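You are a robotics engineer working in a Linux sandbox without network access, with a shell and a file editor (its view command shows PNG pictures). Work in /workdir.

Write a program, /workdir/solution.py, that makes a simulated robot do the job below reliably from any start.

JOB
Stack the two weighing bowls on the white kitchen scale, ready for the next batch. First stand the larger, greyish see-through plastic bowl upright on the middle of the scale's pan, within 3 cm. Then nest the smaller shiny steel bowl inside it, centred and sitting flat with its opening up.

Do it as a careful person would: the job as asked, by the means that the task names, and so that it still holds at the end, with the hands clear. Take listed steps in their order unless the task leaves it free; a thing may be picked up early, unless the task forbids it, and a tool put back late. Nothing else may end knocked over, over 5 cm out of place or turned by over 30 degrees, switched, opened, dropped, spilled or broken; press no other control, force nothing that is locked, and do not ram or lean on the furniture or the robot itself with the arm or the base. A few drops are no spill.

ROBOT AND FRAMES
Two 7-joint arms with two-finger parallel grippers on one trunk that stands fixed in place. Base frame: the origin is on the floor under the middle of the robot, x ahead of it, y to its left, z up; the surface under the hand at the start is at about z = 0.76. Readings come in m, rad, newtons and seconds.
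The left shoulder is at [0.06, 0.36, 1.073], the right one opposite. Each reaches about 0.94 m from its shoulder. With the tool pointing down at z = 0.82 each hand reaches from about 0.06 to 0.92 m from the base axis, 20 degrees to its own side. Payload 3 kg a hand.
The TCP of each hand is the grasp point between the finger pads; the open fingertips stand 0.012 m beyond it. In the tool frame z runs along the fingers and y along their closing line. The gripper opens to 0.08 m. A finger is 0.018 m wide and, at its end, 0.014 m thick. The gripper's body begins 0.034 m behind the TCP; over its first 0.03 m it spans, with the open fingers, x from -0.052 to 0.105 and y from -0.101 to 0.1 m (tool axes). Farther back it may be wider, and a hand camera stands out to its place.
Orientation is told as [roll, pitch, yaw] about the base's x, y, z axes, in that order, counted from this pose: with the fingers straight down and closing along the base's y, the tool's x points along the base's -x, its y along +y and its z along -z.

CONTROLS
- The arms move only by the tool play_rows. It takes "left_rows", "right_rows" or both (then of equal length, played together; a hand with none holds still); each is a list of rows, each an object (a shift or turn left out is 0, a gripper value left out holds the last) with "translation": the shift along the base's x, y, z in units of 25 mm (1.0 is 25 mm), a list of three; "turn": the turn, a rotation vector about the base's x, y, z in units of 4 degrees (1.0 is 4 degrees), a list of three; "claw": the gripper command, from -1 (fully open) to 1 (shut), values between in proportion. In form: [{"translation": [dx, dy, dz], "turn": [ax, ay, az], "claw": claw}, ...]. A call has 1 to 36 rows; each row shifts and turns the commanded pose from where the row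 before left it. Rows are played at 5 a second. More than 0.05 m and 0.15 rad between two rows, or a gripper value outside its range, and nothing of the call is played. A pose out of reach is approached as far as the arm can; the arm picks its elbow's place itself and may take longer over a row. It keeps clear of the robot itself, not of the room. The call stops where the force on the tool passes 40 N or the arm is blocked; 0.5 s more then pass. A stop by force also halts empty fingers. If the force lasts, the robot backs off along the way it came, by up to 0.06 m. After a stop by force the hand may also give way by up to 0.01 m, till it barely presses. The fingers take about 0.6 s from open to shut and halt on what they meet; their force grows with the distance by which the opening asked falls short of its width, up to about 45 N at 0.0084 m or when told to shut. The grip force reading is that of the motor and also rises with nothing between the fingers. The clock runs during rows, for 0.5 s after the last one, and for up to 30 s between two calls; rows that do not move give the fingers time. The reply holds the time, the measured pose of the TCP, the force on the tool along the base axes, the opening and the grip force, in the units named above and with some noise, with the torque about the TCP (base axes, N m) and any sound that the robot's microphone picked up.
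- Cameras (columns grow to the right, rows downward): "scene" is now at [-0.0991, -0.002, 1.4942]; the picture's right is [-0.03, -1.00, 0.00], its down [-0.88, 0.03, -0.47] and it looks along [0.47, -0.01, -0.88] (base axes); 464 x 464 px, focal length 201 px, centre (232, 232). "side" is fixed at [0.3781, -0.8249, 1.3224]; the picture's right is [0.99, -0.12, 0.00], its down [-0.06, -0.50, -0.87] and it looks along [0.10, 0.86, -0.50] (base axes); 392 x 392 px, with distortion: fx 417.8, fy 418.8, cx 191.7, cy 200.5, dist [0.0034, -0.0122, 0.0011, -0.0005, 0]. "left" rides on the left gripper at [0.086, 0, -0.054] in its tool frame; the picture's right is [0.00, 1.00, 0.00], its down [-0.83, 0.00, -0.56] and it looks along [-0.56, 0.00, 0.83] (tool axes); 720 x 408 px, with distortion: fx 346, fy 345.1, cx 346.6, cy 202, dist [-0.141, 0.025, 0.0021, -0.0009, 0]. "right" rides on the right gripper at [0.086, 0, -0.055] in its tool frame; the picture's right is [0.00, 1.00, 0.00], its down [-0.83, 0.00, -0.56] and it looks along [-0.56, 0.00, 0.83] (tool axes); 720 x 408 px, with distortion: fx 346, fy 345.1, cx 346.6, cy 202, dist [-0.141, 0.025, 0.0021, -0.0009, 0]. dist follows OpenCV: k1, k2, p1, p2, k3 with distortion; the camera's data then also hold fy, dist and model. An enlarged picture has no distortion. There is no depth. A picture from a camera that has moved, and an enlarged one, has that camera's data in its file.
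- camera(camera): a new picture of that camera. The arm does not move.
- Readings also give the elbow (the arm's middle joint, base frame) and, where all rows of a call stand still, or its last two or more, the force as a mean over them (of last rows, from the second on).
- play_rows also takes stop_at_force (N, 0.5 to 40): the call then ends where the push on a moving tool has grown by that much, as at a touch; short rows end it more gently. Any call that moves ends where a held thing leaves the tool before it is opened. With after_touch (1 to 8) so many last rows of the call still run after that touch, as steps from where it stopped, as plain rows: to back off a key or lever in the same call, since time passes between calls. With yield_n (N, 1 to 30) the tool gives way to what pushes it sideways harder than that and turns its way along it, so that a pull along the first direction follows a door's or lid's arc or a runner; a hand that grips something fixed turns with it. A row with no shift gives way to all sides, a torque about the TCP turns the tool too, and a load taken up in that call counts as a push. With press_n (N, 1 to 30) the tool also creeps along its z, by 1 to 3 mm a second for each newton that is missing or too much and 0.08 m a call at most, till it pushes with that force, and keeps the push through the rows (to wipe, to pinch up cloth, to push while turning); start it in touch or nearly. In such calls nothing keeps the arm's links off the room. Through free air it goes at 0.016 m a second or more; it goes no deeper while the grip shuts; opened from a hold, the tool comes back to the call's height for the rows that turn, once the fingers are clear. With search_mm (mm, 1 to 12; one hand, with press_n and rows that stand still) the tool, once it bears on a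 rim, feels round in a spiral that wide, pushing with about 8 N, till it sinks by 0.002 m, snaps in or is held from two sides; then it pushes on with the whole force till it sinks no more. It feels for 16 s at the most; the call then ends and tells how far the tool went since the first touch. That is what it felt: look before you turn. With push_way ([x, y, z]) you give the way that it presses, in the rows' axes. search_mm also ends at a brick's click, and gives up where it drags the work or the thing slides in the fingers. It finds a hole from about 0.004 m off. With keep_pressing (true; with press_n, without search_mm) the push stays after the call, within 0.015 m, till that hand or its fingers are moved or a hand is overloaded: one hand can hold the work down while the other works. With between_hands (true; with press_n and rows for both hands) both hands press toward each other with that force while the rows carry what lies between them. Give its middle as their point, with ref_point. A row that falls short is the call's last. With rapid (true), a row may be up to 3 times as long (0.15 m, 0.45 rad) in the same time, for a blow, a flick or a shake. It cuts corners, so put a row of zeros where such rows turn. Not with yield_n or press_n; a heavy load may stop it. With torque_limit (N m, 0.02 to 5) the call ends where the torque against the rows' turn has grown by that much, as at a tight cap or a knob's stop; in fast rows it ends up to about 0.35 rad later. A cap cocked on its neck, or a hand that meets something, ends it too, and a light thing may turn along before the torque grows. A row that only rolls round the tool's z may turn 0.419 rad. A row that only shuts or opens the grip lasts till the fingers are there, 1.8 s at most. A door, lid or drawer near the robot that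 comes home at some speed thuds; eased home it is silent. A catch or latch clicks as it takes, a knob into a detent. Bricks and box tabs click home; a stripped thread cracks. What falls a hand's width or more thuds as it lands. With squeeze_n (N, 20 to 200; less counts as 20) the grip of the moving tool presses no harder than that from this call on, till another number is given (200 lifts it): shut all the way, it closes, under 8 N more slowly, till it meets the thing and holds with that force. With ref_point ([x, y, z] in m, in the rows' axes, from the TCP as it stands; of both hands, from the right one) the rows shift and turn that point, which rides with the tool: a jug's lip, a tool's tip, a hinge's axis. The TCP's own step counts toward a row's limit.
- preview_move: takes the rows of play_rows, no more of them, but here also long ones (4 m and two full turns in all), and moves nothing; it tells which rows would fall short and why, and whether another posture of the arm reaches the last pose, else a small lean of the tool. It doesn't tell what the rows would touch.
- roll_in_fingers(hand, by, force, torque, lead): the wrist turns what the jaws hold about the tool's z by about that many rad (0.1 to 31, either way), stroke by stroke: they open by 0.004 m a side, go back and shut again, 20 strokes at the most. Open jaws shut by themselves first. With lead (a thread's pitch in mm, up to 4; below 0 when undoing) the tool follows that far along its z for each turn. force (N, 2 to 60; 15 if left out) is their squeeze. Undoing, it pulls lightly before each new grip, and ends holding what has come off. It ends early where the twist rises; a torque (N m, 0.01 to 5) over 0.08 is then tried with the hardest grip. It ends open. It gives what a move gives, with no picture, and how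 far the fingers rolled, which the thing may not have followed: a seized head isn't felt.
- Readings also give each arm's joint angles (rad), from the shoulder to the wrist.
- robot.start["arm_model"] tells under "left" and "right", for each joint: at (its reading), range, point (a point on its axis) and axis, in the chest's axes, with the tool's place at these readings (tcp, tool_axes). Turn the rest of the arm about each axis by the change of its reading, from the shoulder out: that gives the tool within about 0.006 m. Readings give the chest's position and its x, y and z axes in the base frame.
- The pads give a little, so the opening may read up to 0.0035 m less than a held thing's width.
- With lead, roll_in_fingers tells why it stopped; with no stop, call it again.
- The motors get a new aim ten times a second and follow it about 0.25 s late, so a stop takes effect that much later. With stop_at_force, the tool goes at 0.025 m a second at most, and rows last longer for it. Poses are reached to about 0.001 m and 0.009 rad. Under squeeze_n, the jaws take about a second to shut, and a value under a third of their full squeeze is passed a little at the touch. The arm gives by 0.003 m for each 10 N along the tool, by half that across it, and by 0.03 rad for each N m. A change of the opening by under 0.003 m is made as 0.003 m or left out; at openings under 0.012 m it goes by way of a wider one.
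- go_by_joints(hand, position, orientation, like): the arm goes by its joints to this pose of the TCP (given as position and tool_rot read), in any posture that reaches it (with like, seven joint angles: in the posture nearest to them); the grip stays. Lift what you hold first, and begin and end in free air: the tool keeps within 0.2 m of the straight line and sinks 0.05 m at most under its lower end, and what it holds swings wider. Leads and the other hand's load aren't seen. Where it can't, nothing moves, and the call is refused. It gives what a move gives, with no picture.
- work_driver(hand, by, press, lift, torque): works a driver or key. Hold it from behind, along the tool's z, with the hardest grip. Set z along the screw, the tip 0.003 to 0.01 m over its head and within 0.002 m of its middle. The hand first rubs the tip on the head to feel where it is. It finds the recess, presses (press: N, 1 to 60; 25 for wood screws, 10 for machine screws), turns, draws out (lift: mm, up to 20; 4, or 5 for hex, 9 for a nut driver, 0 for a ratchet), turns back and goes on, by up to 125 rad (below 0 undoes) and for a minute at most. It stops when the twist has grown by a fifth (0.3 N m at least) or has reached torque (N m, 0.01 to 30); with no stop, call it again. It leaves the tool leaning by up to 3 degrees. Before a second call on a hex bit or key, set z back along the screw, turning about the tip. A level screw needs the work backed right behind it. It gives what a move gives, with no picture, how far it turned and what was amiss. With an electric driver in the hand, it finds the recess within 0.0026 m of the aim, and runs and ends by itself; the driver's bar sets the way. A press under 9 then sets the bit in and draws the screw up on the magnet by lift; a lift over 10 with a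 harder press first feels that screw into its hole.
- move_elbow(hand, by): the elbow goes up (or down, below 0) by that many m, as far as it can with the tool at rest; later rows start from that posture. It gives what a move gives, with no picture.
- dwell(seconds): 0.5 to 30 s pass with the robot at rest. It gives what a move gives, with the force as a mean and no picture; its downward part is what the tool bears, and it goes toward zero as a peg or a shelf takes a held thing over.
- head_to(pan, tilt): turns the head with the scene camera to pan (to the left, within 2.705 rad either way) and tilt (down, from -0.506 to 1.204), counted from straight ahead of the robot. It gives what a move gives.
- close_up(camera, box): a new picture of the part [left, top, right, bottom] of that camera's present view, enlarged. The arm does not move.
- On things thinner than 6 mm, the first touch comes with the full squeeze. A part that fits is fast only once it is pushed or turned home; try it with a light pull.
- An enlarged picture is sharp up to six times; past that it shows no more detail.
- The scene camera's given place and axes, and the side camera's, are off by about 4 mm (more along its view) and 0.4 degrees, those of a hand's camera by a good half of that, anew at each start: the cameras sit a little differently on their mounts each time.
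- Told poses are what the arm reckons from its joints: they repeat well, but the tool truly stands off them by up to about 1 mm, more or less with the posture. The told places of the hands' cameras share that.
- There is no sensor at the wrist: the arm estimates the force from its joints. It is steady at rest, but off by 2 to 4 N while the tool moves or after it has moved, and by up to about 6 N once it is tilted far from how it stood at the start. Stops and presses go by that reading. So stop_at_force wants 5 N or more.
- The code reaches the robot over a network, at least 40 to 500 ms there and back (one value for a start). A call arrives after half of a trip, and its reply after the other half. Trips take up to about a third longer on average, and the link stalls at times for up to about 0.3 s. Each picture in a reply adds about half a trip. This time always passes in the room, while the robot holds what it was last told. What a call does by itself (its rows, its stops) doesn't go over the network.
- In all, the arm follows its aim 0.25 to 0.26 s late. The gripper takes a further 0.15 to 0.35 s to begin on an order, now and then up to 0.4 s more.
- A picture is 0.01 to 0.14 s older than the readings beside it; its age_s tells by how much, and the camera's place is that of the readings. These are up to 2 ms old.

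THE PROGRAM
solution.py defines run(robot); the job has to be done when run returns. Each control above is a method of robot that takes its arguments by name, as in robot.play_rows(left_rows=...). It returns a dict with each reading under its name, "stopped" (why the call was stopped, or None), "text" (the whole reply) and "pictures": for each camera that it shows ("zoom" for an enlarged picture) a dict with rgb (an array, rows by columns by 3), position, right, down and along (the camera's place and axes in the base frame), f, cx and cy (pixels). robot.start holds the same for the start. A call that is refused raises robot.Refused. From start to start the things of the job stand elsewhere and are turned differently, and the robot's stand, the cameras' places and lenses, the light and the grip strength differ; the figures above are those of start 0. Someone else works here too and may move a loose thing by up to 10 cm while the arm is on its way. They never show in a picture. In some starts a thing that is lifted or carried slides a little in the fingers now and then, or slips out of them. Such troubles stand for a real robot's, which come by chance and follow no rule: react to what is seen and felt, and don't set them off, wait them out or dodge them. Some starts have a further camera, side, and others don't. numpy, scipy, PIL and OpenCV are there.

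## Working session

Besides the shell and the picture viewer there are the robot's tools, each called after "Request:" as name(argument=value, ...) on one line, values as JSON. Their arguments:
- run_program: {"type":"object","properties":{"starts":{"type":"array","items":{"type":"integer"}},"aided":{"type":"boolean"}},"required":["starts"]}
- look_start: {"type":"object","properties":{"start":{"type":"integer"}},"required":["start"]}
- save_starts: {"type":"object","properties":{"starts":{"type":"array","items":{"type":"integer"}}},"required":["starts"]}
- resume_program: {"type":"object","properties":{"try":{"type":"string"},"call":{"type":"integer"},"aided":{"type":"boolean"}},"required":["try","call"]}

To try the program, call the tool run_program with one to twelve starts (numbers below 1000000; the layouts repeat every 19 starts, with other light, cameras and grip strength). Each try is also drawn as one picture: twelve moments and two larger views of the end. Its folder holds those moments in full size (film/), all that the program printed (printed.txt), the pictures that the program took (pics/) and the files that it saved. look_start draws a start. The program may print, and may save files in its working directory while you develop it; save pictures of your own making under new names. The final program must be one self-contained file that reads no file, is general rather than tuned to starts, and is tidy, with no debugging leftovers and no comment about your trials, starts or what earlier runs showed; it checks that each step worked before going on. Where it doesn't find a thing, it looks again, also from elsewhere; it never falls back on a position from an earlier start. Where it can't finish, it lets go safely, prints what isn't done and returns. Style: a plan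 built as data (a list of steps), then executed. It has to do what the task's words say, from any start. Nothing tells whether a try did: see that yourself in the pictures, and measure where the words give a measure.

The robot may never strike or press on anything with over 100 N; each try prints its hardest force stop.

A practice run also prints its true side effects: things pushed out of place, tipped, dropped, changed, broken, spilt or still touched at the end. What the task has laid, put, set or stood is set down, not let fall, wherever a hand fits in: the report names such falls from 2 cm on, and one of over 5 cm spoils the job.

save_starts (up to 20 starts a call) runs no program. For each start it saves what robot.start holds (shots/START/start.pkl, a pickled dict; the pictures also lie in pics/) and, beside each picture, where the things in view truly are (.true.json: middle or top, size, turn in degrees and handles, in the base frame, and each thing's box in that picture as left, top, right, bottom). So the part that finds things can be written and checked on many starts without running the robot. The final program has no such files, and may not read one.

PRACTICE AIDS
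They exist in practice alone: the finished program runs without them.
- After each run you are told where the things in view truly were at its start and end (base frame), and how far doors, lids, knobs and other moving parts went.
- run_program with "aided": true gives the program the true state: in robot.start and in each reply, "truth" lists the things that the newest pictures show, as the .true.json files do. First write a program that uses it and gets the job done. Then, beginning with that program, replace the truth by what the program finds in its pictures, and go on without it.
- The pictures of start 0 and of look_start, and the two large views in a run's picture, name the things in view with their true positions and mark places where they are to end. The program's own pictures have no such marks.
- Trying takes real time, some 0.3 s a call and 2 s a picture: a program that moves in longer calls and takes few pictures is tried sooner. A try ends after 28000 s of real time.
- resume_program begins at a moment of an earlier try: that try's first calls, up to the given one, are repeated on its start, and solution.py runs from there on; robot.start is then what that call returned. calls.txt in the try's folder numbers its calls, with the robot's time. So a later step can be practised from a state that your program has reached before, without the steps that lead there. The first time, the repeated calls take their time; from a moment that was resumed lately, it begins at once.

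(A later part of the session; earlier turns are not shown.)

```bash
cd /workdir && sed -n 330,900p dev/main.py
```

```text
class Body:
    """The robot's controls in terms of poses."""

    def __init__(self, robot):
        self.robot = robot
        self.readings = dict(robot.start)
        self.mount = {hand: np.zeros(3) for hand in SIDE}   # correction of each hand camera's place, in tool axes

    def call(self, control, **arguments):
        try:
            reply = getattr(self.robot, control)(**arguments)
        except self.robot.Refused as refusal:
            raise Setback(f'{control} was refused ({refusal})') from refusal
        self.readings.update(reply)
        return reply

    def tool(self, hand):
        return frame(self.readings[f'{hand}_position'], *np.degrees(self.readings[f'{hand}_tool_rot'])) @ FINGERS_DOWN

    def opening(self, hand):
        return self.readings[f'{hand}_grip_width']

    def can_reach(self, hand, poses):
        rows = rows_along([self.tool(hand), *poses], shift=2.0, turn=np.pi)
        try:
            return 'every row is in reach' in self.call('preview_move', **{f'{hand}_rows': rows})['text']
        except Setback:
            return False

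    def play(self, hand, poses, pace=0.04, opening=None, **limits):
        """Go through the poses by pace m a row. Returns why the arm stopped early, or None."""
        rows = rows_along([self.tool(hand), *poses], pace, turn=0.12)
        if opening is not None:
            rows = [dict(row, claw=1 - 2 * opening / FULLY_OPEN) for row in rows]
        for first in range(0, len(rows), 36):
            stopped = self.call('play_rows', **{f'{hand}_rows': rows[first:first + 36]}, **limits)['stopped']
            if stopped:
                return stopped
        return None

    def move(self, hand, *poses, **how):
        stopped = self.play(hand, poses, **how)
        if np.linalg.norm(self.tool(hand)[:3, 3] - poses[-1][:3, 3]) > 0.008:
            raise Setback(f'the {hand} hand did not arrive ({stopped or "out of reach"})')

    def set_fingers(self, hand, opening):
        self.call('play_rows', **{f'{hand}_rows': [{'claw': 1 - 2 * opening / FULLY_OPEN}]})

    def back_off(self, hand):
        """Draw an empty hand back along its fingers, up to the travel height."""
        tool = self.tool(hand)
        if tool[2, 3] < TRAVEL_HEIGHT - 0.01:
            self.play(hand, [backed(tool, 0.03)], pace=0.01)
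            self.play(hand, [backed(tool, 0.12)])

    def park(self, *hands):
        """Bring hands to their own sides: first toward the robot, clear of what hangs on the wall."""
        for hand in hands:
            if apart(self.tool(hand), PARKED[hand]) > 0.03:
                self.back_off(hand)
                drawn_in = self.tool(hand)
                drawn_in[0, 3] = min(drawn_in[0, 3], 0.5)
                self.play(hand, [drawn_in, PARKED[hand]], opening=FULLY_OPEN)

    def correct_mount(self, hand, shift):
        self.mount[hand] = np.clip(self.mount[hand] + shift, -0.01, 0.01)

    def hand_view(self, hand):
        tool = self.tool(hand)
        view = View(self.call('camera', camera=hand)['pictures'][hand], tool[:3, :3] @ self.mount[hand])
        finger = (0, 0.012), (0.014, 0.012), (0, -0.006), (0.018, -0.03), (0.04, -0.03)
        for side in (-1, 1):
            view.hide(transform(tool, [(x, side * (self.opening(hand) / 2 + y), z)
                                       for x in (-0.01, 0.01) for y, z in finger]))
        return view

    def head_view(self, pan, dip):
        """The middle of the head camera's picture, enlarged; pan and dip in rad."""
        self.call('head_to', pan=pan, tilt=dip)
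        rows, columns = self.robot.start['pictures']['scene']['rgb'].shape[:2]
        box = [round(0.3 * columns), round(0.3 * rows), round(0.7 * columns), round(0.7 * rows)]
        return View(self.call('close_up', camera='scene', box=box)['pictures']['zoom'])


# ---------------------------------------------------------------------------- the job

HEAD_LOOKS = (-0.2, 0.9), (0.45, 0.92), (0.1, 1.08), (-0.55, 0.95), (0.15, 0.72)
HAND_LOOKS = (('right', frame((0.40, -0.20, 1.05), pitch=20)), ('left', frame((0.40, 0.36, 1.05), pitch=20)),
              ('left', frame((0.40, 0.08, 1.05), pitch=20)), ('right', frame((0.48, -0.25, 1.02))),
              ('left', frame((0.48, 0.20, 1.02))))
PICK_TURNS = 0, -20, 20, -40, 40, -60, 60, 80
PLACE_TURNS = -20, -45, -60, 0
NEARBY = 0.13, 0.13     # half size of the area in which a thing is looked for again
CARRY_HEIGHT = TABLE + 0.04


@dataclass
class Hold:
    """How a hand takes a bowl and where the bowl goes."""
    bowl: Bowl
    hand: str
    pick_turn: float
    place_turn: float
    depth: float
    origin: np.ndarray                  # where the bowl stood
    goal: np.ndarray                    # where it is to stand
    in_hand: np.ndarray = None          # its pose in the tool frame, while it is gripped

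    def tool_for(self, foot, turn, tip=0.0):
        """The tool pose that holds the bowl over this point, level or tipped onto the far edge of its foot."""
        side = SIDE[self.hand]
        rise = self.bowl.floor[0] * np.sin(np.radians(tip))
        return frame(foot + rise * UP, roll=-side * tip, yaw=side * turn) @ np.linalg.inv(self.in_hand)

    def pinched_rim(self):
        """The point of the rim nearest to the TCP, in the tool frame."""
        rim = transform(self.in_hand, ring(self.bowl.radius - 0.0015, self.bowl.height, 360))
        return rim[np.linalg.norm(rim, axis=1).argmin()]


class Job:
    """What the robot knows of the things, with the goals and actions that the plan is made of."""

    def __init__(self, robot):
        self.body = Body(robot)
        self.where = {}         # the pose of each thing whose place is known
        self.free_spot = None   # where the larger bowl first stood: room for either bowl
        self.hold = None
        self.head_looks = deque(HEAD_LOOKS)

    # Goals

    def knows_all(self):
        return len(self.where) == 3

    def steel_is_inside(self):
        return self.knows_all() and apart(self.where[STEEL], self.where[PLASTIC]) < 0.06

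    def plastic_is_on_pan(self):
        if not self.knows_all():
            return False
        limit = 0.025 if self.steel_is_inside() else 0.012
        return apart(self.where[PLASTIC], self.seat(PLASTIC)) < limit and tilt(self.where[PLASTIC]) < 4

    def plastic_can_be_lifted(self):
        return self.plastic_is_on_pan() or not self.steel_is_inside()

    def steel_is_nested(self):
        if not self.knows_all():
            return False
        steel, seat = self.where[STEEL], self.seat(STEEL)
        return apart(steel, seat) < 0.008 and abs(steel[2, 3] - seat[2, 3]) < 0.006 and tilt(steel) < 4

    def seat(self, bowl):
        """Where a bowl belongs."""
        if bowl is PLASTIC:
            return frame([*(self.where[SCALE] @ SCALE.pan)[:2, 3], SCALE.top])
        return frame(self.where[PLASTIC][:3, 3] + NESTED_RISE * UP)

    # Looking

    def footing(self, thing, places):
        """The height of a thing's frame if it stands at these places."""
        height = np.full(len(places), TABLE)
        if SCALE in self.where:
            on_scale = abs(transform(np.linalg.inv(self.where[SCALE]), places)[:, :2]) < SCALE.size / 2
            height[on_scale.all(1)] = SCALE.top
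        if thing is STEEL and PLASTIC in self.where:
            height[np.linalg.norm(places[:, :2] - self.where[PLASTIC][:2, 3], axis=1) < 0.03] += NESTED_RISE
        return height

    def spot(self, view, thing, middle, reach, match, seen):
        """Look for a thing in an area. Returns its pose as seen, or None, and notes where it is."""
        if thing is SCALE:
            fit = spot_scale(view, middle, reach, seen, self.where.get(SCALE))
        else:
            places = grid(middle, reach, 0.004)
            if thing is STEEL and PLASTIC in self.where and self.where[PLASTIC][2, 3] < TABLE + 0.005:
                places = places[np.linalg.norm(places[:, :2] - self.where[PLASTIC][:2, 3], axis=1) > PLASTIC.radius]
            places[:, 2] = self.footing(thing, places)
            fit = spot_bowl(view, thing, places, seen)
        if fit.match < match:
            return None
        self.where[thing] = fit.pose.copy()
        footing = self.footing(thing, fit.pose[None, :3, 3])[0]
        if tilt(fit.pose) < 1 and abs(fit.pose[2, 3] - footing) < 0.01:
            self.where[thing][2, 3] = footing
        return fit.pose

    def spot_again(self, view, thing, near, match=0.6, seen=0.45):
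        pose = self.spot(view, thing, near[:2, 3], NEARBY, match, seen)
        if pose is None:
            self.where.pop(thing, None)
            raise Setback(f'the {thing.name} is not where it was')
        return pose

    def views(self):
        """Ever new views of the table: from the hand at work, from the head, then from above."""
        if self.hold:
            yield self.body.hand_view(self.hold.hand)
        self.body.park(*SIDE)
        for _ in HEAD_LOOKS:
            pan, dip = self.head_looks[0]
            self.head_looks.rotate(-1)
            yield self.body.head_view(pan, dip)
        for hand, pose in HAND_LOOKS:
            self.body.move(hand, pose @ FINGERS_DOWN)
            yield self.body.hand_view(hand)
            self.body.park(hand)

    def find(self):
        """Look for every thing whose place is not known, and closely at what is on the scale."""
        missing = [thing for thing in (SCALE, PLASTIC, STEEL) if thing not in self.where]
        for view in self.views():
            for thing in missing:
                if thing not in self.where:
                    self.spot(view, thing, *WORKSPACE, match=0.69, seen=0.65)
            if self.knows_all():
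                break
        self.hold = None
        if not self.knows_all():
            raise Setback('cannot find the ' + ' or the '.join(t.name for t in missing if t not in self.where))
        if self.free_spot is None:
            self.free_spot = frame([*self.where[PLASTIC][:2, 3], TABLE])
        if any(apart(self.where[thing], self.where[SCALE]) < 0.08 for thing in missing):
            self.inspect()

    def inspect(self):
        """Measure the scale and the bowls on it, all in one picture from above."""
        pan = self.seat(PLASTIC)
        hand, other = sorted(SIDE, key=lambda hand: apart(SHOULDER[hand], pan))
        expected = {bowl: self.where.pop(bowl) for bowl in (PLASTIC, STEEL) if apart(self.where[bowl], pan) < 0.1}
        self.body.park(other)
        self.body.move(hand, frame(pan[:3, 3] + [-0.09, 0, 0.21]) @ FINGERS_DOWN, opening=FULLY_OPEN)
        view = self.body.hand_view(hand)
        for bowl, pose in expected.items():
            self.spot_again(view, bowl, pose)
        for bowl in expected:
            view.hide(transform(self.where[bowl], bowl.body))
        self.spot_again(view, SCALE, self.where[SCALE], match=0.78, seen=0.3)

    # Picking up

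    def room(self, bowl, hand, turn):
        """How far the fingers and the gripper's body stay from the other bowl's rim, up to 0.04 m."""
        corners = [(0, 0, -0.011)] + [(x, -SIDE[hand] * y, -0.034) for x in (-0.05, 0.02, 0.1) for y in (0.05, 0.1)]
        points = transform(self.where[bowl] @ bowl.grip(hand, turn), corners)
        rim = transform(self.where[OTHER[bowl]], OTHER[bowl].outline[0])
        return min(np.linalg.norm(points[:, None] - rim, axis=2).min(), 0.04)

    def plan_hold(self, bowl, goal):
        """A hand and grip that reach the bowl and its goal with some way to spare, or None."""
        origin = self.where[bowl]
        depth = SHALLOW if self.steel_is_inside() else DEEP

        def stretch(hand):
            return max(apart(SHOULDER[hand], origin), apart(SHOULDER[hand], goal))

        def about(tool, hand):
            away = (tool - SHOULDER[hand])[:3, 3] * [1, 1, 0] / apart(tool, SHOULDER[hand])
            return [frame(0.08 * UP) @ tool, frame(0.012 * away) @ tool, frame(-0.012 * away) @ tool]

        choices = [(hand, turn) for hand in sorted(SIDE, key=stretch) if stretch(hand) < 0.95 for turn in PICK_TURNS]
        for hand, pick_turn in sorted(choices, key=lambda choice: -round(self.room(bowl, *choice) / 0.003)):
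            self.body.park(*(other for other in SIDE if other != hand))
            grip = origin @ bowl.grip(hand, pick_turn, depth)
            picking = [backed(grip, 0.12), *about(grip, hand)]
            if not self.body.can_reach(hand, picking):
                continue
            for place_turn in PLACE_TURNS:
                if self.body.can_reach(hand, picking + about(goal @ bowl.grip(hand, place_turn, depth), hand)):
                    return Hold(bowl, hand, pick_turn, place_turn, depth, origin, goal)
        return None

    def choose_hold(self, bowl, aside=False):
        """Take the bowl to its seat; if it is in the way or no hand reaches both, to the free spot."""
        self.hold = None if aside else self.plan_hold(bowl, self.seat(bowl))
        if self.hold is None and apart(self.where[OTHER[bowl]], self.free_spot) > 0.15:
            self.hold = self.plan_hold(bowl, self.free_spot)
        if self.hold is None:
            del self.where[bowl]
            raise Setback(f'no hand can move the {bowl.name}')

    def approach(self):
        """Close in on the rim, looking again at each stop, till the fingers straddle the wall."""
        hold = self.hold
        bowl, hand = hold.bowl, hold.hand
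        grip = bowl.grip(hand, hold.pick_turn, hold.depth)
        opening = bowl.release if self.steel_is_inside() else 0.036
        for distance in (0.12, 0.035, 0.035, 0.035):
            aimed_at = self.where[bowl]
            self.body.move(hand, backed(aimed_at @ grip, distance), opening=opening)
            as_seen = self.spot_again(self.body.hand_view(hand), bowl, aimed_at)
            shift = apart(self.where[bowl], aimed_at)
            if shift > 0.03:
                raise Setback(f'the {bowl.name} has been moved')
            if distance < 0.1 and shift < 0.004:
                break
        else:
            raise Setback(f'the {bowl.name} does not stand still')
        hold.origin = self.where[bowl]
        # The known height of what the bowl stands on tells how far the camera is off in height.
        self.body.correct_mount(hand, self.body.tool(hand)[2, :3] * (hold.origin[2, 3] - as_seen[2, 3]))
        way_in = [hold.origin @ grip]
        if self.steel_is_inside():
            # Only upright and close to the steel wall does the outer finger fit between the two rims.
            upright = way_in[0] @ frame(roll=SIDE[hand] * LEAN) @ frame((0, SIDE[hand] * 0.002, 0))
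            self.body.move(hand, backed(upright, 0.025), pace=0.01)
            way_in.insert(0, upright)
        self.body.move(hand, *way_in, pace=0.005, stop_at_force=8)

    def grasp(self):
        hold = self.hold
        self.body.set_fingers(hold.hand, 0.0)
        if not 0.001 < self.body.opening(hold.hand) < 0.01:
            self.body.set_fingers(hold.hand, hold.bowl.release)
            raise Setback(f'the fingers missed the rim of the {hold.bowl.name}')
        hold.in_hand = np.linalg.inv(hold.bowl.grip(hold.hand, depth=hold.depth))
        rise = 0.012 if apart(hold.origin, hold.goal) < 0.03 else 0.03
        self.move_held([frame(rise * UP) @ self.body.tool(hold.hand)], pace=0.012)
        self.measure_held()
        # The wall lies between the pads, which tells how far the camera is off sideways.
        sideways = self.body.tool(hold.hand)[:3, :3].T @ (self.body.tool(hold.hand)[:3, 1] * [1, 1, 0])
        correction = -hold.pinched_rim()[1] * sideways / sideways[1]
        self.body.correct_mount(hold.hand, correction)
        hold.in_hand[:3, 3] += correction

    # Carrying and setting down

    def check_grip(self):
        if self.body.opening(self.hold.hand) < 0.001:
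            self.hold.in_hand = None
            raise Setback(f'the {self.hold.bowl.name} slipped out of the fingers')

    def check_slide(self):
        """A bowl that hangs by the last 8 mm of the fingers is gripped anew rather than carried on."""
        if self.hold.pinched_rim()[2] > 0.004:
            raise Setback(f'the {self.hold.bowl.name} has slid too far in the fingers')

    def move_held(self, poses, pace=0.025):
        try:
            self.body.move(self.hold.hand, *poses, pace=pace)
        finally:
            self.check_grip()

    def held_pose(self):
        return self.body.tool(self.hold.hand) @ self.hold.in_hand

    def measure_held(self):
        """See how the bowl lies in the fingers now. Returns the view."""
        hold = self.hold
        view, tool = self.body.hand_view(hold.hand), self.body.tool(hold.hand)
        fits = [view.refine(hold.bowl.outline, self.held_pose(), wide * IN_HAND, tool) for wide in (0.7, 1.3, 2)]
        fit = best_of(fits, 0.25)
        agreeing = sum(np.linalg.norm((other.pose - fit.pose)[:3, 3]) < 0.003 for other in fits)
        if fit.match < (0.5 if agreeing > 1 else 0.66):
            self.body.call('dwell', seconds=0.5)
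            self.check_grip()
            raise Setback(f'the {hold.bowl.name} does not lie in the hand as it should')
        hold.in_hand = np.linalg.inv(tool) @ fit.pose
        return view

    def route(self, end, end_turn):
        """Tool poses that carry the bowl to above a point: low, but over the other bowl where it is near."""
        hold, other = self.hold, OTHER[self.hold.bowl]
        start = self.held_pose()
        turn = SIDE[hold.hand] * np.degrees(np.arctan2(start[1, 0], start[0, 0]))
        poses = []
        for share in np.linspace(0, 1, int(np.linalg.norm(end[:2] - start[:2, 3]) / 0.024) + 2):
            foot = (1 - share) * start[:3, 3] + share * end
            foot[2] = CARRY_HEIGHT
            if other in self.where:
                gap = apart(frame(foot), self.where[other]) - hold.bowl.radius - other.radius
                foot[2] = max(foot[2], self.where[other][2, 3] + other.height + 0.016 - max(gap - 0.02, 0))
            poses.append(hold.tool_for(foot, (1 - share) * turn + share * end_turn))
        return poses

    def carry(self):
        """Bring the bowl over its goal, checking the grip on the way and the goal on arrival."""
        hold = self.hold
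        start, end = self.held_pose()[:3, 3], hold.goal[:3, 3]
        length = apart(hold.origin, hold.goal)
        if length < 0.03:
            hold.place_turn = hold.pick_turn
            return
        self.check_slide()
        if length > 0.3:
            self.move_held(self.route(end + (start - end) * 0.23 / length, hold.place_turn))
            self.measure_held()
            self.check_slide()
        self.move_held(self.route(end, hold.place_turn))
        view = self.measure_held()
        if hold.goal is self.free_spot:
            return
        if hold.bowl is STEEL:
            view.hide(transform(self.held_pose(), STEEL.body))
            self.spot_again(view, PLASTIC, self.where[PLASTIC], seen=0.3)
            if apart(self.where[PLASTIC], self.seat(PLASTIC)) > 0.02:
                raise Setback('the plastic bowl has left the middle of the pan')
            hold.goal = self.seat(STEEL)
        elif view.refine(SCALE.outline, self.where[SCALE], LYING_FLAT).match < 0.62:
            del self.where[SCALE]
            raise Setback('the scale is not where it was')

    def set_down(self):
        """Lower the bowl onto its goal till it is seen or felt to stand, then let go.

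        The steel bowl lands a little tipped, which makes room for the finger between the two rims.
        """
        hold = self.hold
        goal = hold.goal[:3, 3]

        def above(*heights):
            return [hold.tool_for(goal + height * UP, hold.place_turn, hold.bowl.tip) for height in heights]

        def gap():
            return hold.bowl.lowest(self.held_pose()) - goal[2]

        for _ in range(4):
            if gap() > 0.028:
                self.move_held(above(gap(), 0.015), pace=0.015)
                self.measure_held()
            touched = self.body.play(hold.hand, above(0.006, -0.001), pace=0.004, stop_at_force=8)
            self.check_grip()
            self.measure_held()
            if gap() < (0.007 if touched else 0.003):
                return self.release()
        raise Setback(f'the {hold.bowl.name} does not come down')

    def release(self):
        hold = self.hold
        self.where[hold.bowl] = frame(self.held_pose()[:3, 3])
        self.body.set_fingers(hold.hand, hold.bowl.release)
        hold.in_hand = None
        self.body.back_off(hold.hand)

    def check_placing(self):
        hold = self.hold
        if hold.goal is self.free_spot:
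            self.spot_again(self.body.hand_view(hold.hand), hold.bowl, hold.goal)
        else:
            self.inspect()
        self.hold = None

    # Getting out of trouble

    def put_back(self):
        """Return a held bowl to where it was taken from, or else lower it where it is."""
        hold = self.hold
        try:
            if apart(self.held_pose(), hold.origin) > 0.03 and hold.origin[2, 3] < SCALE.top:
                self.move_held(self.route(hold.origin[:3, 3], hold.pick_turn))
        except Setback as setback:
            print(f'Setback: {setback}.')
        if hold.in_hand is not None:
            foot = self.held_pose()[:3, 3]
            drop = foot[2] - self.footing(hold.bowl, foot[None])[0] + 0.003
            self.body.play(hold.hand, [frame(-drop * UP) @ self.body.tool(hold.hand)], pace=0.004, stop_at_force=8)
            self.release()

    def let_go(self):
        """Free the hand at work safely, and forget the place of the bowl that it was after."""
        if self.hold:
            if self.hold.in_hand is not None:
                self.put_back()
            self.body.back_off(self.hold.hand)
            self.body.set_fingers(self.hold.hand, FULLY_OPEN)
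            self.where.pop(self.hold.bowl, None)


# ---------------------------------------------------------------------------- the plan

@dataclass(frozen=True)
class Step:
    text: str
    goal: Callable
    actions: tuple      # each is a method of Job, followed by its arguments
    tries: int


MOVE_BOWL = (Job.approach,), (Job.grasp,), (Job.carry,), (Job.set_down,), (Job.check_placing,)

PLAN = [
    Step('find the scale and both bowls', Job.knows_all, ((Job.find,),), tries=14),
    Step('take the steel bowl out of a misplaced plastic bowl', Job.plastic_can_be_lifted,
         ((Job.choose_hold, STEEL, True), *MOVE_BOWL), tries=4),
    Step('stand the plastic bowl on the middle of the pan', Job.plastic_is_on_pan,
         ((Job.choose_hold, PLASTIC), *MOVE_BOWL), tries=8),
    Step('nest the steel bowl in the plastic bowl, centred and flat', Job.steel_is_nested,
         ((Job.choose_hold, STEEL), *MOVE_BOWL), tries=8),
]


def attempt(action, *arguments):
    """Run an action and tell whether it went through."""
    try:
        action(*arguments)
        return True
    except Setback as setback:
        print(f'Setback: {setback}.')
        return False


def run(robot):
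    job = Job(robot)
    tries_left = {step: step.tries for step in PLAN}
    while True:
        open_steps = [step for step in PLAN if not step.goal(job)]
        if not open_steps or not tries_left[open_steps[0]]:
            break
        step = open_steps[0]
        tries_left[step] -= 1
        print(f'Step: {step.text}.')
        if not all(attempt(action, job, *arguments) for action, *arguments in step.actions):
            attempt(job.let_go)
    for hand in SIDE:
        attempt(job.body.park, hand)
    for step in open_steps:
        print(f'Not done, or not seen to be done: {step.text}.')
    if not open_steps:
        print(f'Done: the plastic bowl stands {1000 * apart(job.where[PLASTIC], job.seat(PLASTIC)):.0f} mm from the '
              f"pan's middle, the steel bowl {1000 * apart(job.where[STEEL], job.seat(STEEL)):.0f} mm from its centre.")
```

Request:
run_program(starts=[1007,1008,1009,1010,1011,1012,1013,1014,1015,1016])

```text
start 1007: the program ran to its end; ended at 106 s after 51 calls; force stops 0; side effects: none; picture: runs/013_start1007/film.png
truly, at the start (base frame, m): plastic bowl middle [0.43, -0.03, 0.79], turned 180.0 degrees; kitchen scale pan top [0.668, -0.3, 0.778], turned -90.0 degrees; steel bowl middle [0.364, 0.293, 0.785], turned -105.0 degrees; punch lever middle [0.687, 0.2, 0.799], turned to -0.0 degrees (shut 0.0, open 22.0); stapler arm middle [0.671, 0.33, 0.8], turned to -0.0 degrees (shut 0.0, open 4.0); staple magazine middle [0.671, 0.33, 0.785], turned to -0.0 degrees (shut 0.0, open 7.0); hole punch middle [0.69, 0.2, 0.77], turned -90.0 degrees; stapler middle [0.67, 0.33, 0.775], turned 180.0 degrees; sachet offcut middle [0.629, 0.172, 0.761], its own corners [[0.605, 0.179, 0.761], [0.615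, 0.151, 0.761], [0.653, 0.164, 0.761], [0.642, 0.192, 0.761]], 100% lying open; folded label card middle [0.55, 0.24, 0.765], its own corners [[0.54, 0.278, 0.774], [0.545, 0.201, 0.774], [0.541, 0.2, 0.761], [0.536, 0.278, 0.761]], 62% lying open; folded label card middle [0.551, 0.348, 0.765], its own corners [[0.538, 0.385, 0.774], [0.549, 0.308, 0.774], [0.545, 0.307, 0.762], [0.534, 0.385, 0.762]], 61% lying open; kitchen scale tare button middle [0.564, -0.355, 0.779], slid to -0.0 (shut 0.0, open 0.002); staple box middle [0.8, 0.26, 0.767], turned -100.0 degrees; kitchen scale middle [0.65, -0.3, 0.769], turned -90.0 degrees; label card middle [0.625, 0.085, 0.761], its own corners [[0.586, 0.111, 0.761], [0.615, 0.039, 0.76], [0.664, 0.058, 0.76], [0.635, 0.131, 0.761]], 100% lying open; label card middle [0.55, 0.105, 0.761], its own corners [[0.533, 0.148, 0.76], [0.517, 0.072, 0.76], [0.567, 0.061, 0.76], [0.584, 0.137, 0.76]], 100% lying open
truly, at the end (base frame, m): plastic bowl middle [0.664, -0.301, 0.808], turned 159.0 degrees; kitchen scale pan top [0.668, -0.3, 0.778], turned -90.0 degrees; steel bowl middle [0.666, -0.299, 0.81], turned -126.0 degrees; sachet strip middle [0.555, 0.582, 0.761], its own corners [[0.557, 0.703, 0.761], [0.527, 0.7, 0.761], [0.552, 0.461, 0.762], [0.582, 0.465, 0.761]], 100% lying open; sachet strip middle [0.575, 0.533, 0.764], its own corners [[0.607, 0.649, 0.761], [0.577, 0.653, 0.764], [0.544, 0.416, 0.761], [0.574, 0.412, 0.761]], 100% lying open; sachet strip middle [0.59, 0.551, 0.763], its own corners [[0.567, 0.67, 0.762], [0.538, 0.66, 0.763], [0.611, 0.433, 0.762], [0.64, 0.441, 0.762]], 100% lying open; sachet strip middle [0.611, 0.572, 0.761], its own corners [[0.681, 0.671, 0.761], [0.654, 0.685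, 0.761], [0.542, 0.473, 0.761], [0.568, 0.459, 0.761]], 100% lying open; sachet strip middle [0.623, 0.603, 0.763], its own corners [[0.708, 0.688, 0.761], [0.685, 0.707, 0.761], [0.538, 0.518, 0.761], [0.561, 0.499, 0.763]], 100% lying open; sachet strip middle [0.624, 0.576, 0.763], its own corners [[0.549, 0.67, 0.762], [0.528, 0.649, 0.762], [0.7, 0.482, 0.762], [0.72, 0.504, 0.761]], 100% lying open; flat pouch middle [0.59, 0.745, 0.76], its own corners [[0.53, 0.772, 0.76], [0.53, 0.717, 0.76], [0.65, 0.717, 0.76], [0.65, 0.772, 0.76]], 100% lying open; sachet strip middle [0.622, 0.522, 0.762], its own corners [[0.713, 0.601, 0.762], [0.691, 0.621, 0.762], [0.531, 0.443, 0.761], [0.553, 0.423, 0.761]], 100% lying open; sachet strip middle [0.64, 0.594, 0.762], its own corners [[0.634, 0.714, 0.762], [0.604, 0.709, 0.762], [0.646, 0.473, 0.761], [0.675, 0.478, 0.763]], 100% lying open; sachet strip middle [0.629, 0.541, 0.761], its own corners [[0.579, 0.651, 0.761], [0.553, 0.635, 0.761], [0.68, 0.431, 0.762], [0.706, 0.447, 0.762]], 100% lying open; sachet strip middle [0.638, 0.513, 0.765], its own corners [[0.58, 0.619, 0.767], [0.556, 0.601, 0.765], [0.696, 0.407, 0.761], [0.72, 0.425, 0.761]], 100% lying open; sachet strip middle [0.652, 0.536, 0.763], its own corners [[0.7, 0.646, 0.762], [0.671, 0.655, 0.762], [0.605, 0.425, 0.761], [0.634, 0.417, 0.761]], 100% lying open; flat pouch middle [0.59, 0.815, 0.76], its own corners [[0.528, 0.838, 0.76], [0.532, 0.783, 0.76], [0.652, 0.792, 0.76], [0.648, 0.847, 0.76]], 100% lying open
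truly, parts that move: punch lever turns from 0 (shut) to 22 (open) degrees: -0 at the start, -0 to -0 on the way, -0 at the end; stapler arm turns from 0 (shut) to 4 (open) degrees: -0 at the start, -0 to -0 on the way, -0 at the end; staple magazine turns from 0 (shut) to 7 (open) degrees: -0 at the start, -0 to -0 on the way, -0 at the end; kitchen scale tare button slides from 0 (shut) to 2 (open) mm: -0 at the start, -0 to -0 on the way, -0 at the end; punch pins slides from 0 (shut) to 8 (open) mm: -0 at the start, -0 to -0 on the way, -0 at the end
Step: find the scale and both bowls.
Step: stand the plastic bowl on the middle of the pan.
Step: nest the steel bowl in the plastic bowl, centred and flat.
Done: the plastic bowl stands 3 mm from the pan's middle, the steel bowl 4 mm from its centre.

start 1008: the program ran to its end; ended at 117 s after 72 calls; force stops 0; side effects: none; picture: runs/013_start1008/film.png
truly, at the start (base frame, m): plastic bowl middle [0.359, 0.001, 0.79], turned 175.0 degrees; kitchen scale pan top [0.668, -0.2, 0.778], turned -90.0 degrees; steel bowl middle [0.436, 0.464, 0.785], turned 174.0 degrees; folded label card middle [0.55, 0.34, 0.765], its own corners [[0.54, 0.378, 0.774], [0.545, 0.301, 0.774], [0.541, 0.3, 0.761], [0.536, 0.378, 0.761]], 62% lying open; label card middle [0.55, 0.205, 0.761], its own corners [[0.533, 0.248, 0.76], [0.517, 0.172, 0.76], [0.567, 0.161, 0.76], [0.584, 0.237, 0.76]], 100% lying open; punch lever middle [0.687, 0.3, 0.799], turned to -0.0 degrees (shut 0.0, open 22.0); sachet offcut middle [0.629, 0.272, 0.761], its own corners [[0.605, 0.279, 0.761], [0.615, 0.251, 0.761], [0.653, 0.264, 0.761], [0.642, 0.292, 0.761]], 100% lying open; folded label card middle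 [0.551, 0.448, 0.765], its own corners [[0.538, 0.485, 0.774], [0.549, 0.408, 0.774], [0.545, 0.407, 0.762], [0.534, 0.485, 0.762]], 61% lying open; label card middle [0.625, 0.185, 0.761], its own corners [[0.586, 0.211, 0.761], [0.616, 0.139, 0.76], [0.664, 0.158, 0.76], [0.635, 0.231, 0.761]], 100% lying open; stapler arm middle [0.671, 0.43, 0.8], turned to -0.0 degrees (shut 0.0, open 4.0); marker pen middle [0.56, -0.07, 0.769], turned -172.0 degrees; kitchen scale tare button middle [0.564, -0.255, 0.779], slid to -0.0 (shut 0.0, open 0.002); kitchen scale middle [0.65, -0.2, 0.769], turned -90.0 degrees; label card middle [0.55, 0.105, 0.761], its own corners [[0.515, 0.136, 0.76], [0.534, 0.061, 0.76], [0.585, 0.073, 0.76], [0.566, 0.149, 0.76]], 100% lying open; staple magazine middle [0.671, 0.43, 0.785], turned to -0.0 degrees (shut 0.0, open 7.0); hole punch middle [0.69, 0.3, 0.77], turned -90.0 degrees
truly, at the end (base frame, m): plastic bowl middle [0.665, -0.2, 0.808], turned 157.0 degrees; kitchen scale pan top [0.668, -0.2, 0.778], turned -90.0 degrees; steel bowl middle [0.665, -0.204, 0.81], turned -162.0 degrees; sachet strip middle [0.555, 0.682, 0.761], its own corners [[0.557, 0.803, 0.761], [0.527, 0.8, 0.761], [0.552, 0.561, 0.762], [0.582, 0.565, 0.761]], 100% lying open; sachet strip middle [0.576, 0.633, 0.764], its own corners [[0.607, 0.749, 0.761], [0.578, 0.753, 0.764], [0.544, 0.516, 0.761], [0.574, 0.512, 0.761]], 100% lying open; sachet strip middle [0.59, 0.651, 0.763], its own corners [[0.567, 0.77, 0.762], [0.538, 0.76, 0.763], [0.611, 0.533, 0.762], [0.64, 0.541, 0.762]], 100% lying open; sachet strip middle [0.611, 0.672, 0.761], its own corners [[0.681, 0.771, 0.761], [0.654, 0.785, 0.761], [0.542, 0.573, 0.761], [0.568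, 0.559, 0.761]], 100% lying open; sachet strip middle [0.622, 0.622, 0.762], its own corners [[0.714, 0.701, 0.762], [0.691, 0.721, 0.762], [0.531, 0.543, 0.761], [0.553, 0.523, 0.761]], 100% lying open; folded label card middle [0.551, 0.448, 0.765], its own corners [[0.538, 0.485, 0.774], [0.549, 0.408, 0.774], [0.545, 0.407, 0.762], [0.534, 0.485, 0.762]], 61% lying open; sachet strip middle [0.624, 0.676, 0.763], its own corners [[0.549, 0.77, 0.762], [0.528, 0.749, 0.762], [0.7, 0.582, 0.762], [0.721, 0.604, 0.761]], 100% lying open; sachet strip middle [0.629, 0.641, 0.761], its own corners [[0.579, 0.751, 0.761], [0.553, 0.735, 0.761], [0.68, 0.531, 0.762], [0.706, 0.547, 0.762]], 100% lying open; sachet strip middle [0.638, 0.613, 0.765], its own corners [[0.58, 0.719, 0.767], [0.556, 0.701, 0.765], [0.696, 0.507, 0.761], [0.72, 0.525, 0.761]], 100% lying open; sachet strip middle [0.623, 0.703, 0.763], its own corners [[0.708, 0.788, 0.761], [0.685, 0.807, 0.761], [0.538, 0.618, 0.761], [0.561, 0.599, 0.763]], 100% lying open; sachet strip middle [0.64, 0.694, 0.762], its own corners [[0.634, 0.814, 0.762], [0.604, 0.809, 0.762], [0.646, 0.573, 0.761], [0.675, 0.578, 0.763]], 100% lying open; sachet strip middle [0.652, 0.636, 0.763], its own corners [[0.7, 0.746, 0.762], [0.671, 0.755, 0.762], [0.605, 0.525, 0.761], [0.634, 0.517, 0.761]], 100% lying open; flat pouch middle [0.59, 0.845, 0.76], its own corners [[0.53, 0.872, 0.76], [0.53, 0.817, 0.76], [0.65, 0.817, 0.76], [0.65, 0.872, 0.76]], 100% lying open
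truly, parts that move: punch lever turns from 0 (shut) to 22 (open) degrees: -0 at the start, -0 to -0 on the way, -0 at the end; stapler arm turns from 0 (shut) to 4 (open) degrees: -0 at the start, -0 to -0 on the way, -0 at the end; kitchen scale tare button slides from 0 (shut) to 2 (open) mm: -0 at the start, -0 to -0 on the way, -0 at the end; staple magazine turns from 0 (shut) to 7 (open) degrees: -0 at the start, -0 to -0 on the way, -0 at the end; punch pins slides from 0 (shut) to 8 (open) mm: -0 at the start, -0 to -0 on the way, -0 at the end
Step: find the scale and both bowls.
Step: stand the plastic bowl on the middle of the pan.
Step: nest the steel bowl in the plastic bowl, centred and flat.
Setback: the steel bowl does not lie in the hand as it should.
Step: find the scale and both bowls.
Step: nest the steel bowl in the plastic bowl, centred and flat.
Done: the plastic bowl stands 2 mm from the pan's middle, the steel bowl 4 mm from its centre.

start 1009: the program ran to its end; ended at 117 s after 55 calls; force stops 0; side effects: none; picture: runs/013_start1009/film.png
truly, at the start (base frame, m): plastic bowl middle [0.307, 0.063, 0.79], turned 66.0 degrees; kitchen scale pan top [0.618, -0.2, 0.778], turned -90.0 degrees; steel bowl middle [0.363, 0.503, 0.785], turned -99.0 degrees; spice jar middle [0.76, 0.371, 1.38], turned -90.0 degrees; spice jar middle [0.76, 0.308, 1.38], turned -90.0 degrees; label card middle [0.582, -0.005, 0.761], its own corners [[0.549, 0.028, 0.76], [0.564, -0.048, 0.76], [0.615, -0.039, 0.76], [0.6, 0.038, 0.76]], 100% lying open; marker pen middle [0.51, -0.07, 0.769], turned -172.0 degrees; punch lever middle [0.637, 0.3, 0.799], turned to -0.0 degrees (shut 0.0, open 22.0); stapler arm middle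 [0.621, 0.43, 0.8], turned to -0.0 degrees (shut 0.0, open 4.0); label card middle [0.505, 0.012, 0.762], its own corners [[0.494, 0.057, 0.76], [0.467, -0.016, 0.76], [0.516, -0.034, 0.76], [0.543, 0.039, 0.76]], 100% lying open; label card middle [0.58, 0.09, 0.762], its own corners [[0.558, 0.131, 0.76], [0.55, 0.054, 0.76], [0.602, 0.048, 0.76], [0.61, 0.126, 0.76]], 100% lying open; folded label card middle [0.5, 0.34, 0.765], its own corners [[0.49, 0.378, 0.774], [0.495, 0.301, 0.774], [0.491, 0.3, 0.761], [0.486, 0.378, 0.761]], 62% lying open; kitchen scale middle [0.6, -0.2, 0.769], turned -90.0 degrees; staple magazine middle [0.621, 0.43, 0.785], turned to -0.0 degrees (shut 0.0, open 7.0); sachet offcut middle [0.579, 0.272, 0.761], its own corners [[0.555, 0.279, 0.761], [0.565, 0.251, 0.761], [0.603, 0.264, 0.761], [0.592, 0.292, 0.761]], 100% lying open; folded label card middle [0.501, 0.448, 0.765], its own corners [[0.488, 0.485, 0.774], [0.499, 0.408, 0.774], [0.495, 0.407, 0.762], [0.484, 0.485, 0.762]], 61% lying open
truly, at the end (base frame, m): plastic bowl middle [0.615, -0.201, 0.808], turned 47.0 degrees; kitchen scale pan top [0.618, -0.2, 0.778], turned -90.0 degrees; steel bowl middle [0.616, -0.204, 0.81], turned -78.0 degrees; sachet strip middle [0.505, 0.682, 0.761], its own corners [[0.507, 0.803, 0.761], [0.477, 0.8, 0.761], [0.502, 0.561, 0.762], [0.532, 0.565, 0.761]], 100% lying open; sachet strip middle [0.526, 0.633, 0.764], its own corners [[0.557, 0.749, 0.761], [0.528, 0.753, 0.764], [0.494, 0.516, 0.761], [0.524, 0.512, 0.761]], 100% lying open; sachet strip middle [0.54, 0.651, 0.763], its own corners [[0.517, 0.77, 0.762], [0.488, 0.76, 0.763], [0.561, 0.533, 0.762], [0.59, 0.542, 0.762]], 100% lying open; sachet strip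 middle [0.561, 0.672, 0.761], its own corners [[0.631, 0.771, 0.761], [0.604, 0.785, 0.761], [0.492, 0.573, 0.761], [0.518, 0.559, 0.761]], 100% lying open; sachet strip middle [0.572, 0.622, 0.762], its own corners [[0.664, 0.701, 0.762], [0.641, 0.721, 0.762], [0.481, 0.543, 0.761], [0.503, 0.523, 0.761]], 100% lying open; sachet strip middle [0.574, 0.676, 0.763], its own corners [[0.499, 0.77, 0.762], [0.478, 0.749, 0.762], [0.65, 0.582, 0.762], [0.671, 0.604, 0.761]], 100% lying open; sachet strip middle [0.579, 0.641, 0.761], its own corners [[0.529, 0.751, 0.761], [0.503, 0.735, 0.761], [0.63, 0.531, 0.762], [0.656, 0.547, 0.762]], 100% lying open; sachet strip middle [0.588, 0.613, 0.765], its own corners [[0.53, 0.719, 0.767], [0.506, 0.701, 0.765], [0.646, 0.507, 0.761], [0.67, 0.525, 0.761]], 100% lying open; folded label card middle [0.501, 0.448, 0.765], its own corners [[0.488, 0.485, 0.774], [0.499, 0.408, 0.774], [0.495, 0.407, 0.762], [0.484, 0.485, 0.762]], 61% lying open; sachet strip middle [0.573, 0.703, 0.763], its own corners [[0.658, 0.788, 0.761], [0.635, 0.807, 0.761], [0.488, 0.618, 0.761], [0.511, 0.599, 0.763]], 100% lying open; sachet strip middle [0.602, 0.636, 0.763], its own corners [[0.65, 0.746, 0.762], [0.621, 0.755, 0.762], [0.555, 0.525, 0.761], [0.584, 0.517, 0.761]], 100% lying open; sachet strip middle [0.59, 0.694, 0.762], its own corners [[0.584, 0.814, 0.762], [0.554, 0.809, 0.762], [0.596, 0.573, 0.761], [0.625, 0.578, 0.763]], 100% lying open; sachet strip middle [0.645, 0.651, 0.761], its own corners [[0.665, 0.77, 0.761], [0.635, 0.771, 0.761], [0.626, 0.532, 0.761], [0.656, 0.531, 0.761]], 100% lying open
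truly, parts that move: punch lever turns from 0 (shut) to 22 (open) degrees: -0 at the start, -0 to -0 on the way, -0 at the end; stapler arm turns from 0 (shut) to 4 (open) degrees: -0 at the start, -0 to -0 on the way, -0 at the end; staple magazine turns from 0 (shut) to 7 (open) degrees: -0 at the start, -0 to -0 on the way, -0 at the end; kitchen scale tare button slides from 0 (shut) to 2 (open) mm: -0 at the start, -0 to -0 on the way, -0 at the end; punch pins slides from 0 (shut) to 8 (open) mm: -0 at the start, -0 to -0 on the way, -0 at the end
Step: find the scale and both bowls.
Step: stand the plastic bowl on the middle of the pan.
Step: nest the steel bowl in the plastic bowl, centred and flat.
Done: the plastic bowl stands 3 mm from the pan's middle, the steel bowl 4 mm from its centre.

start 1010: the program ran to its end; ended at 98 s after 61 calls; force stops 0; side effects: none; picture: runs/013_start1010/film.png
truly, at the start (base frame, m): plastic bowl middle [0.401, -0.115, 0.79], turned -43.0 degrees; kitchen scale pan top [0.718, -0.2, 0.778], turned -90.0 degrees; steel bowl middle [0.481, 0.166, 0.785], turned 152.0 degrees; kitchen scale tare button middle [0.614, -0.255, 0.779], slid to -0.0 (shut 0.0, open 0.002); label card middle [0.6, 0.205, 0.761], its own corners [[0.583, 0.248, 0.76], [0.567, 0.172, 0.76], [0.617, 0.161, 0.76], [0.634, 0.237, 0.76]], 100% lying open; punch lever middle [0.737, 0.3, 0.799], turned to -0.0 degrees (shut 0.0, open 22.0); punch pins middle [0.731, 0.3, 0.795], slid to -0.0 (shut 0.0, open 0.008); label card middle [0.675, 0.185, 0.761], its own corners [[0.636, 0.211, 0.761], [0.666, 0.139, 0.76], [0.714, 0.158, 0.76], [0.685, 0.231, 0.761]], 100% lying open; sachet offcut middle [0.679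, 0.271, 0.761], its own corners [[0.655, 0.279, 0.761], [0.665, 0.251, 0.761], [0.703, 0.264, 0.761], [0.692, 0.292, 0.761]], 100% lying open; folded label card middle [0.6, 0.34, 0.765], its own corners [[0.59, 0.378, 0.774], [0.595, 0.301, 0.774], [0.591, 0.3, 0.761], [0.586, 0.378, 0.761]], 62% lying open; label card middle [0.6, 0.105, 0.761], its own corners [[0.565, 0.136, 0.76], [0.584, 0.061, 0.76], [0.635, 0.073, 0.76], [0.616, 0.149, 0.76]], 100% lying open; hole punch middle [0.74, 0.3, 0.77], turned -90.0 degrees; label card middle [0.68, 0.09, 0.762], its own corners [[0.658, 0.131, 0.76], [0.65, 0.054, 0.76], [0.702, 0.048, 0.76], [0.71, 0.126, 0.76]], 100% lying open; marker pen middle [0.61, -0.07, 0.769], turned -172.0 degrees; stapler arm middle [0.721, 0.43, 0.8], turned to -0.0 degrees (shut 0.0, open 4.0); kitchen scale middle [0.7, -0.2, 0.769], turned -90.0 degrees
truly, at the end (base frame, m): plastic bowl middle [0.715, -0.202, 0.808], turned -67.0 degrees; kitchen scale pan top [0.718, -0.2, 0.778], turned -90.0 degrees; steel bowl middle [0.716, -0.2, 0.81], turned 133.0 degrees; sachet strip middle [0.605, 0.682, 0.761], its own corners [[0.607, 0.803, 0.761], [0.577, 0.8, 0.761], [0.602, 0.561, 0.762], [0.632, 0.564, 0.761]], 100% lying open; sachet strip middle [0.626, 0.633, 0.764], its own corners [[0.657, 0.749, 0.761], [0.628, 0.753, 0.764], [0.594, 0.516, 0.761], [0.624, 0.512, 0.761]], 100% lying open; sachet strip middle [0.64, 0.651, 0.763], its own corners [[0.617, 0.77, 0.762], [0.588, 0.76, 0.763], [0.661, 0.533, 0.762], [0.69, 0.541, 0.762]], 100% lying open; folded label card middle [0.601, 0.448, 0.765], its own corners [[0.588, 0.485, 0.774], [0.599, 0.408, 0.774], [0.595, 0.407, 0.762], [0.584, 0.484, 0.762]], 61% lying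 open; sachet strip middle [0.661, 0.672, 0.761], its own corners [[0.731, 0.771, 0.761], [0.704, 0.785, 0.761], [0.592, 0.573, 0.761], [0.618, 0.559, 0.761]], 100% lying open; sachet strip middle [0.672, 0.622, 0.762], its own corners [[0.764, 0.701, 0.762], [0.741, 0.721, 0.762], [0.581, 0.543, 0.761], [0.603, 0.523, 0.761]], 100% lying open; sachet strip middle [0.674, 0.676, 0.763], its own corners [[0.599, 0.77, 0.762], [0.578, 0.749, 0.762], [0.75, 0.582, 0.762], [0.771, 0.604, 0.761]], 100% lying open; sachet strip middle [0.679, 0.641, 0.761], its own corners [[0.629, 0.751, 0.761], [0.603, 0.735, 0.761], [0.73, 0.531, 0.762], [0.756, 0.547, 0.762]], 100% lying open; sachet strip middle [0.673, 0.703, 0.763], its own corners [[0.758, 0.788, 0.761], [0.735, 0.807, 0.761], [0.588, 0.618, 0.761], [0.611, 0.599, 0.763]], 100% lying open; sachet strip middle [0.688, 0.613, 0.765], its own corners [[0.63, 0.718, 0.767], [0.606, 0.701, 0.765], [0.746, 0.507, 0.761], [0.77, 0.525, 0.761]], 100% lying open; sachet strip middle [0.69, 0.694, 0.762], its own corners [[0.684, 0.814, 0.762], [0.654, 0.809, 0.762], [0.696, 0.573, 0.761], [0.725, 0.578, 0.763]], 100% lying open; sachet strip middle [0.702, 0.636, 0.763], its own corners [[0.75, 0.746, 0.762], [0.721, 0.754, 0.762], [0.655, 0.525, 0.761], [0.684, 0.517, 0.761]], 100% lying open; flat pouch middle [0.64, 0.845, 0.76], its own corners [[0.58, 0.872, 0.76], [0.58, 0.817, 0.76], [0.7, 0.817, 0.76], [0.7, 0.872, 0.76]], 100% lying open
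truly, parts that move: kitchen scale tare button slides from 0 (shut) to 2 (open) mm: -0 at the start, -0 to -0 on the way, -0 at the end; punch lever turns from 0 (shut) to 22 (open) degrees: -0 at the start, -0 to -0 on the way, -0 at the end; punch pins slides from 0 (shut) to 8 (open) mm: -0 at the start, -0 to -0 on the way, -0 at the end; stapler arm turns from 0 (shut) to 4 (open) degrees: -0 at the start, -0 to -0 on the way, -0 at the end; staple magazine turns from 0 (shut) to 7 (open) degrees: -0 at the start, -0 to -0 on the way, -0 at the end
Step: find the scale and both bowls.
Step: stand the plastic bowl on the middle of the pan.
Setback: the plastic bowl has been moved.
Step: find the scale and both bowls.
Step: stand the plastic bowl on the middle of the pan.
Step: nest the steel bowl in the plastic bowl, centred and flat.
Done: the plastic bowl stands 3 mm from the pan's middle, the steel bowl 3 mm from its centre.

start 1011: the program ran to its end; ended at 106 s after 66 calls; force stops 0; side effects: none; picture: runs/013_start1011/film.png
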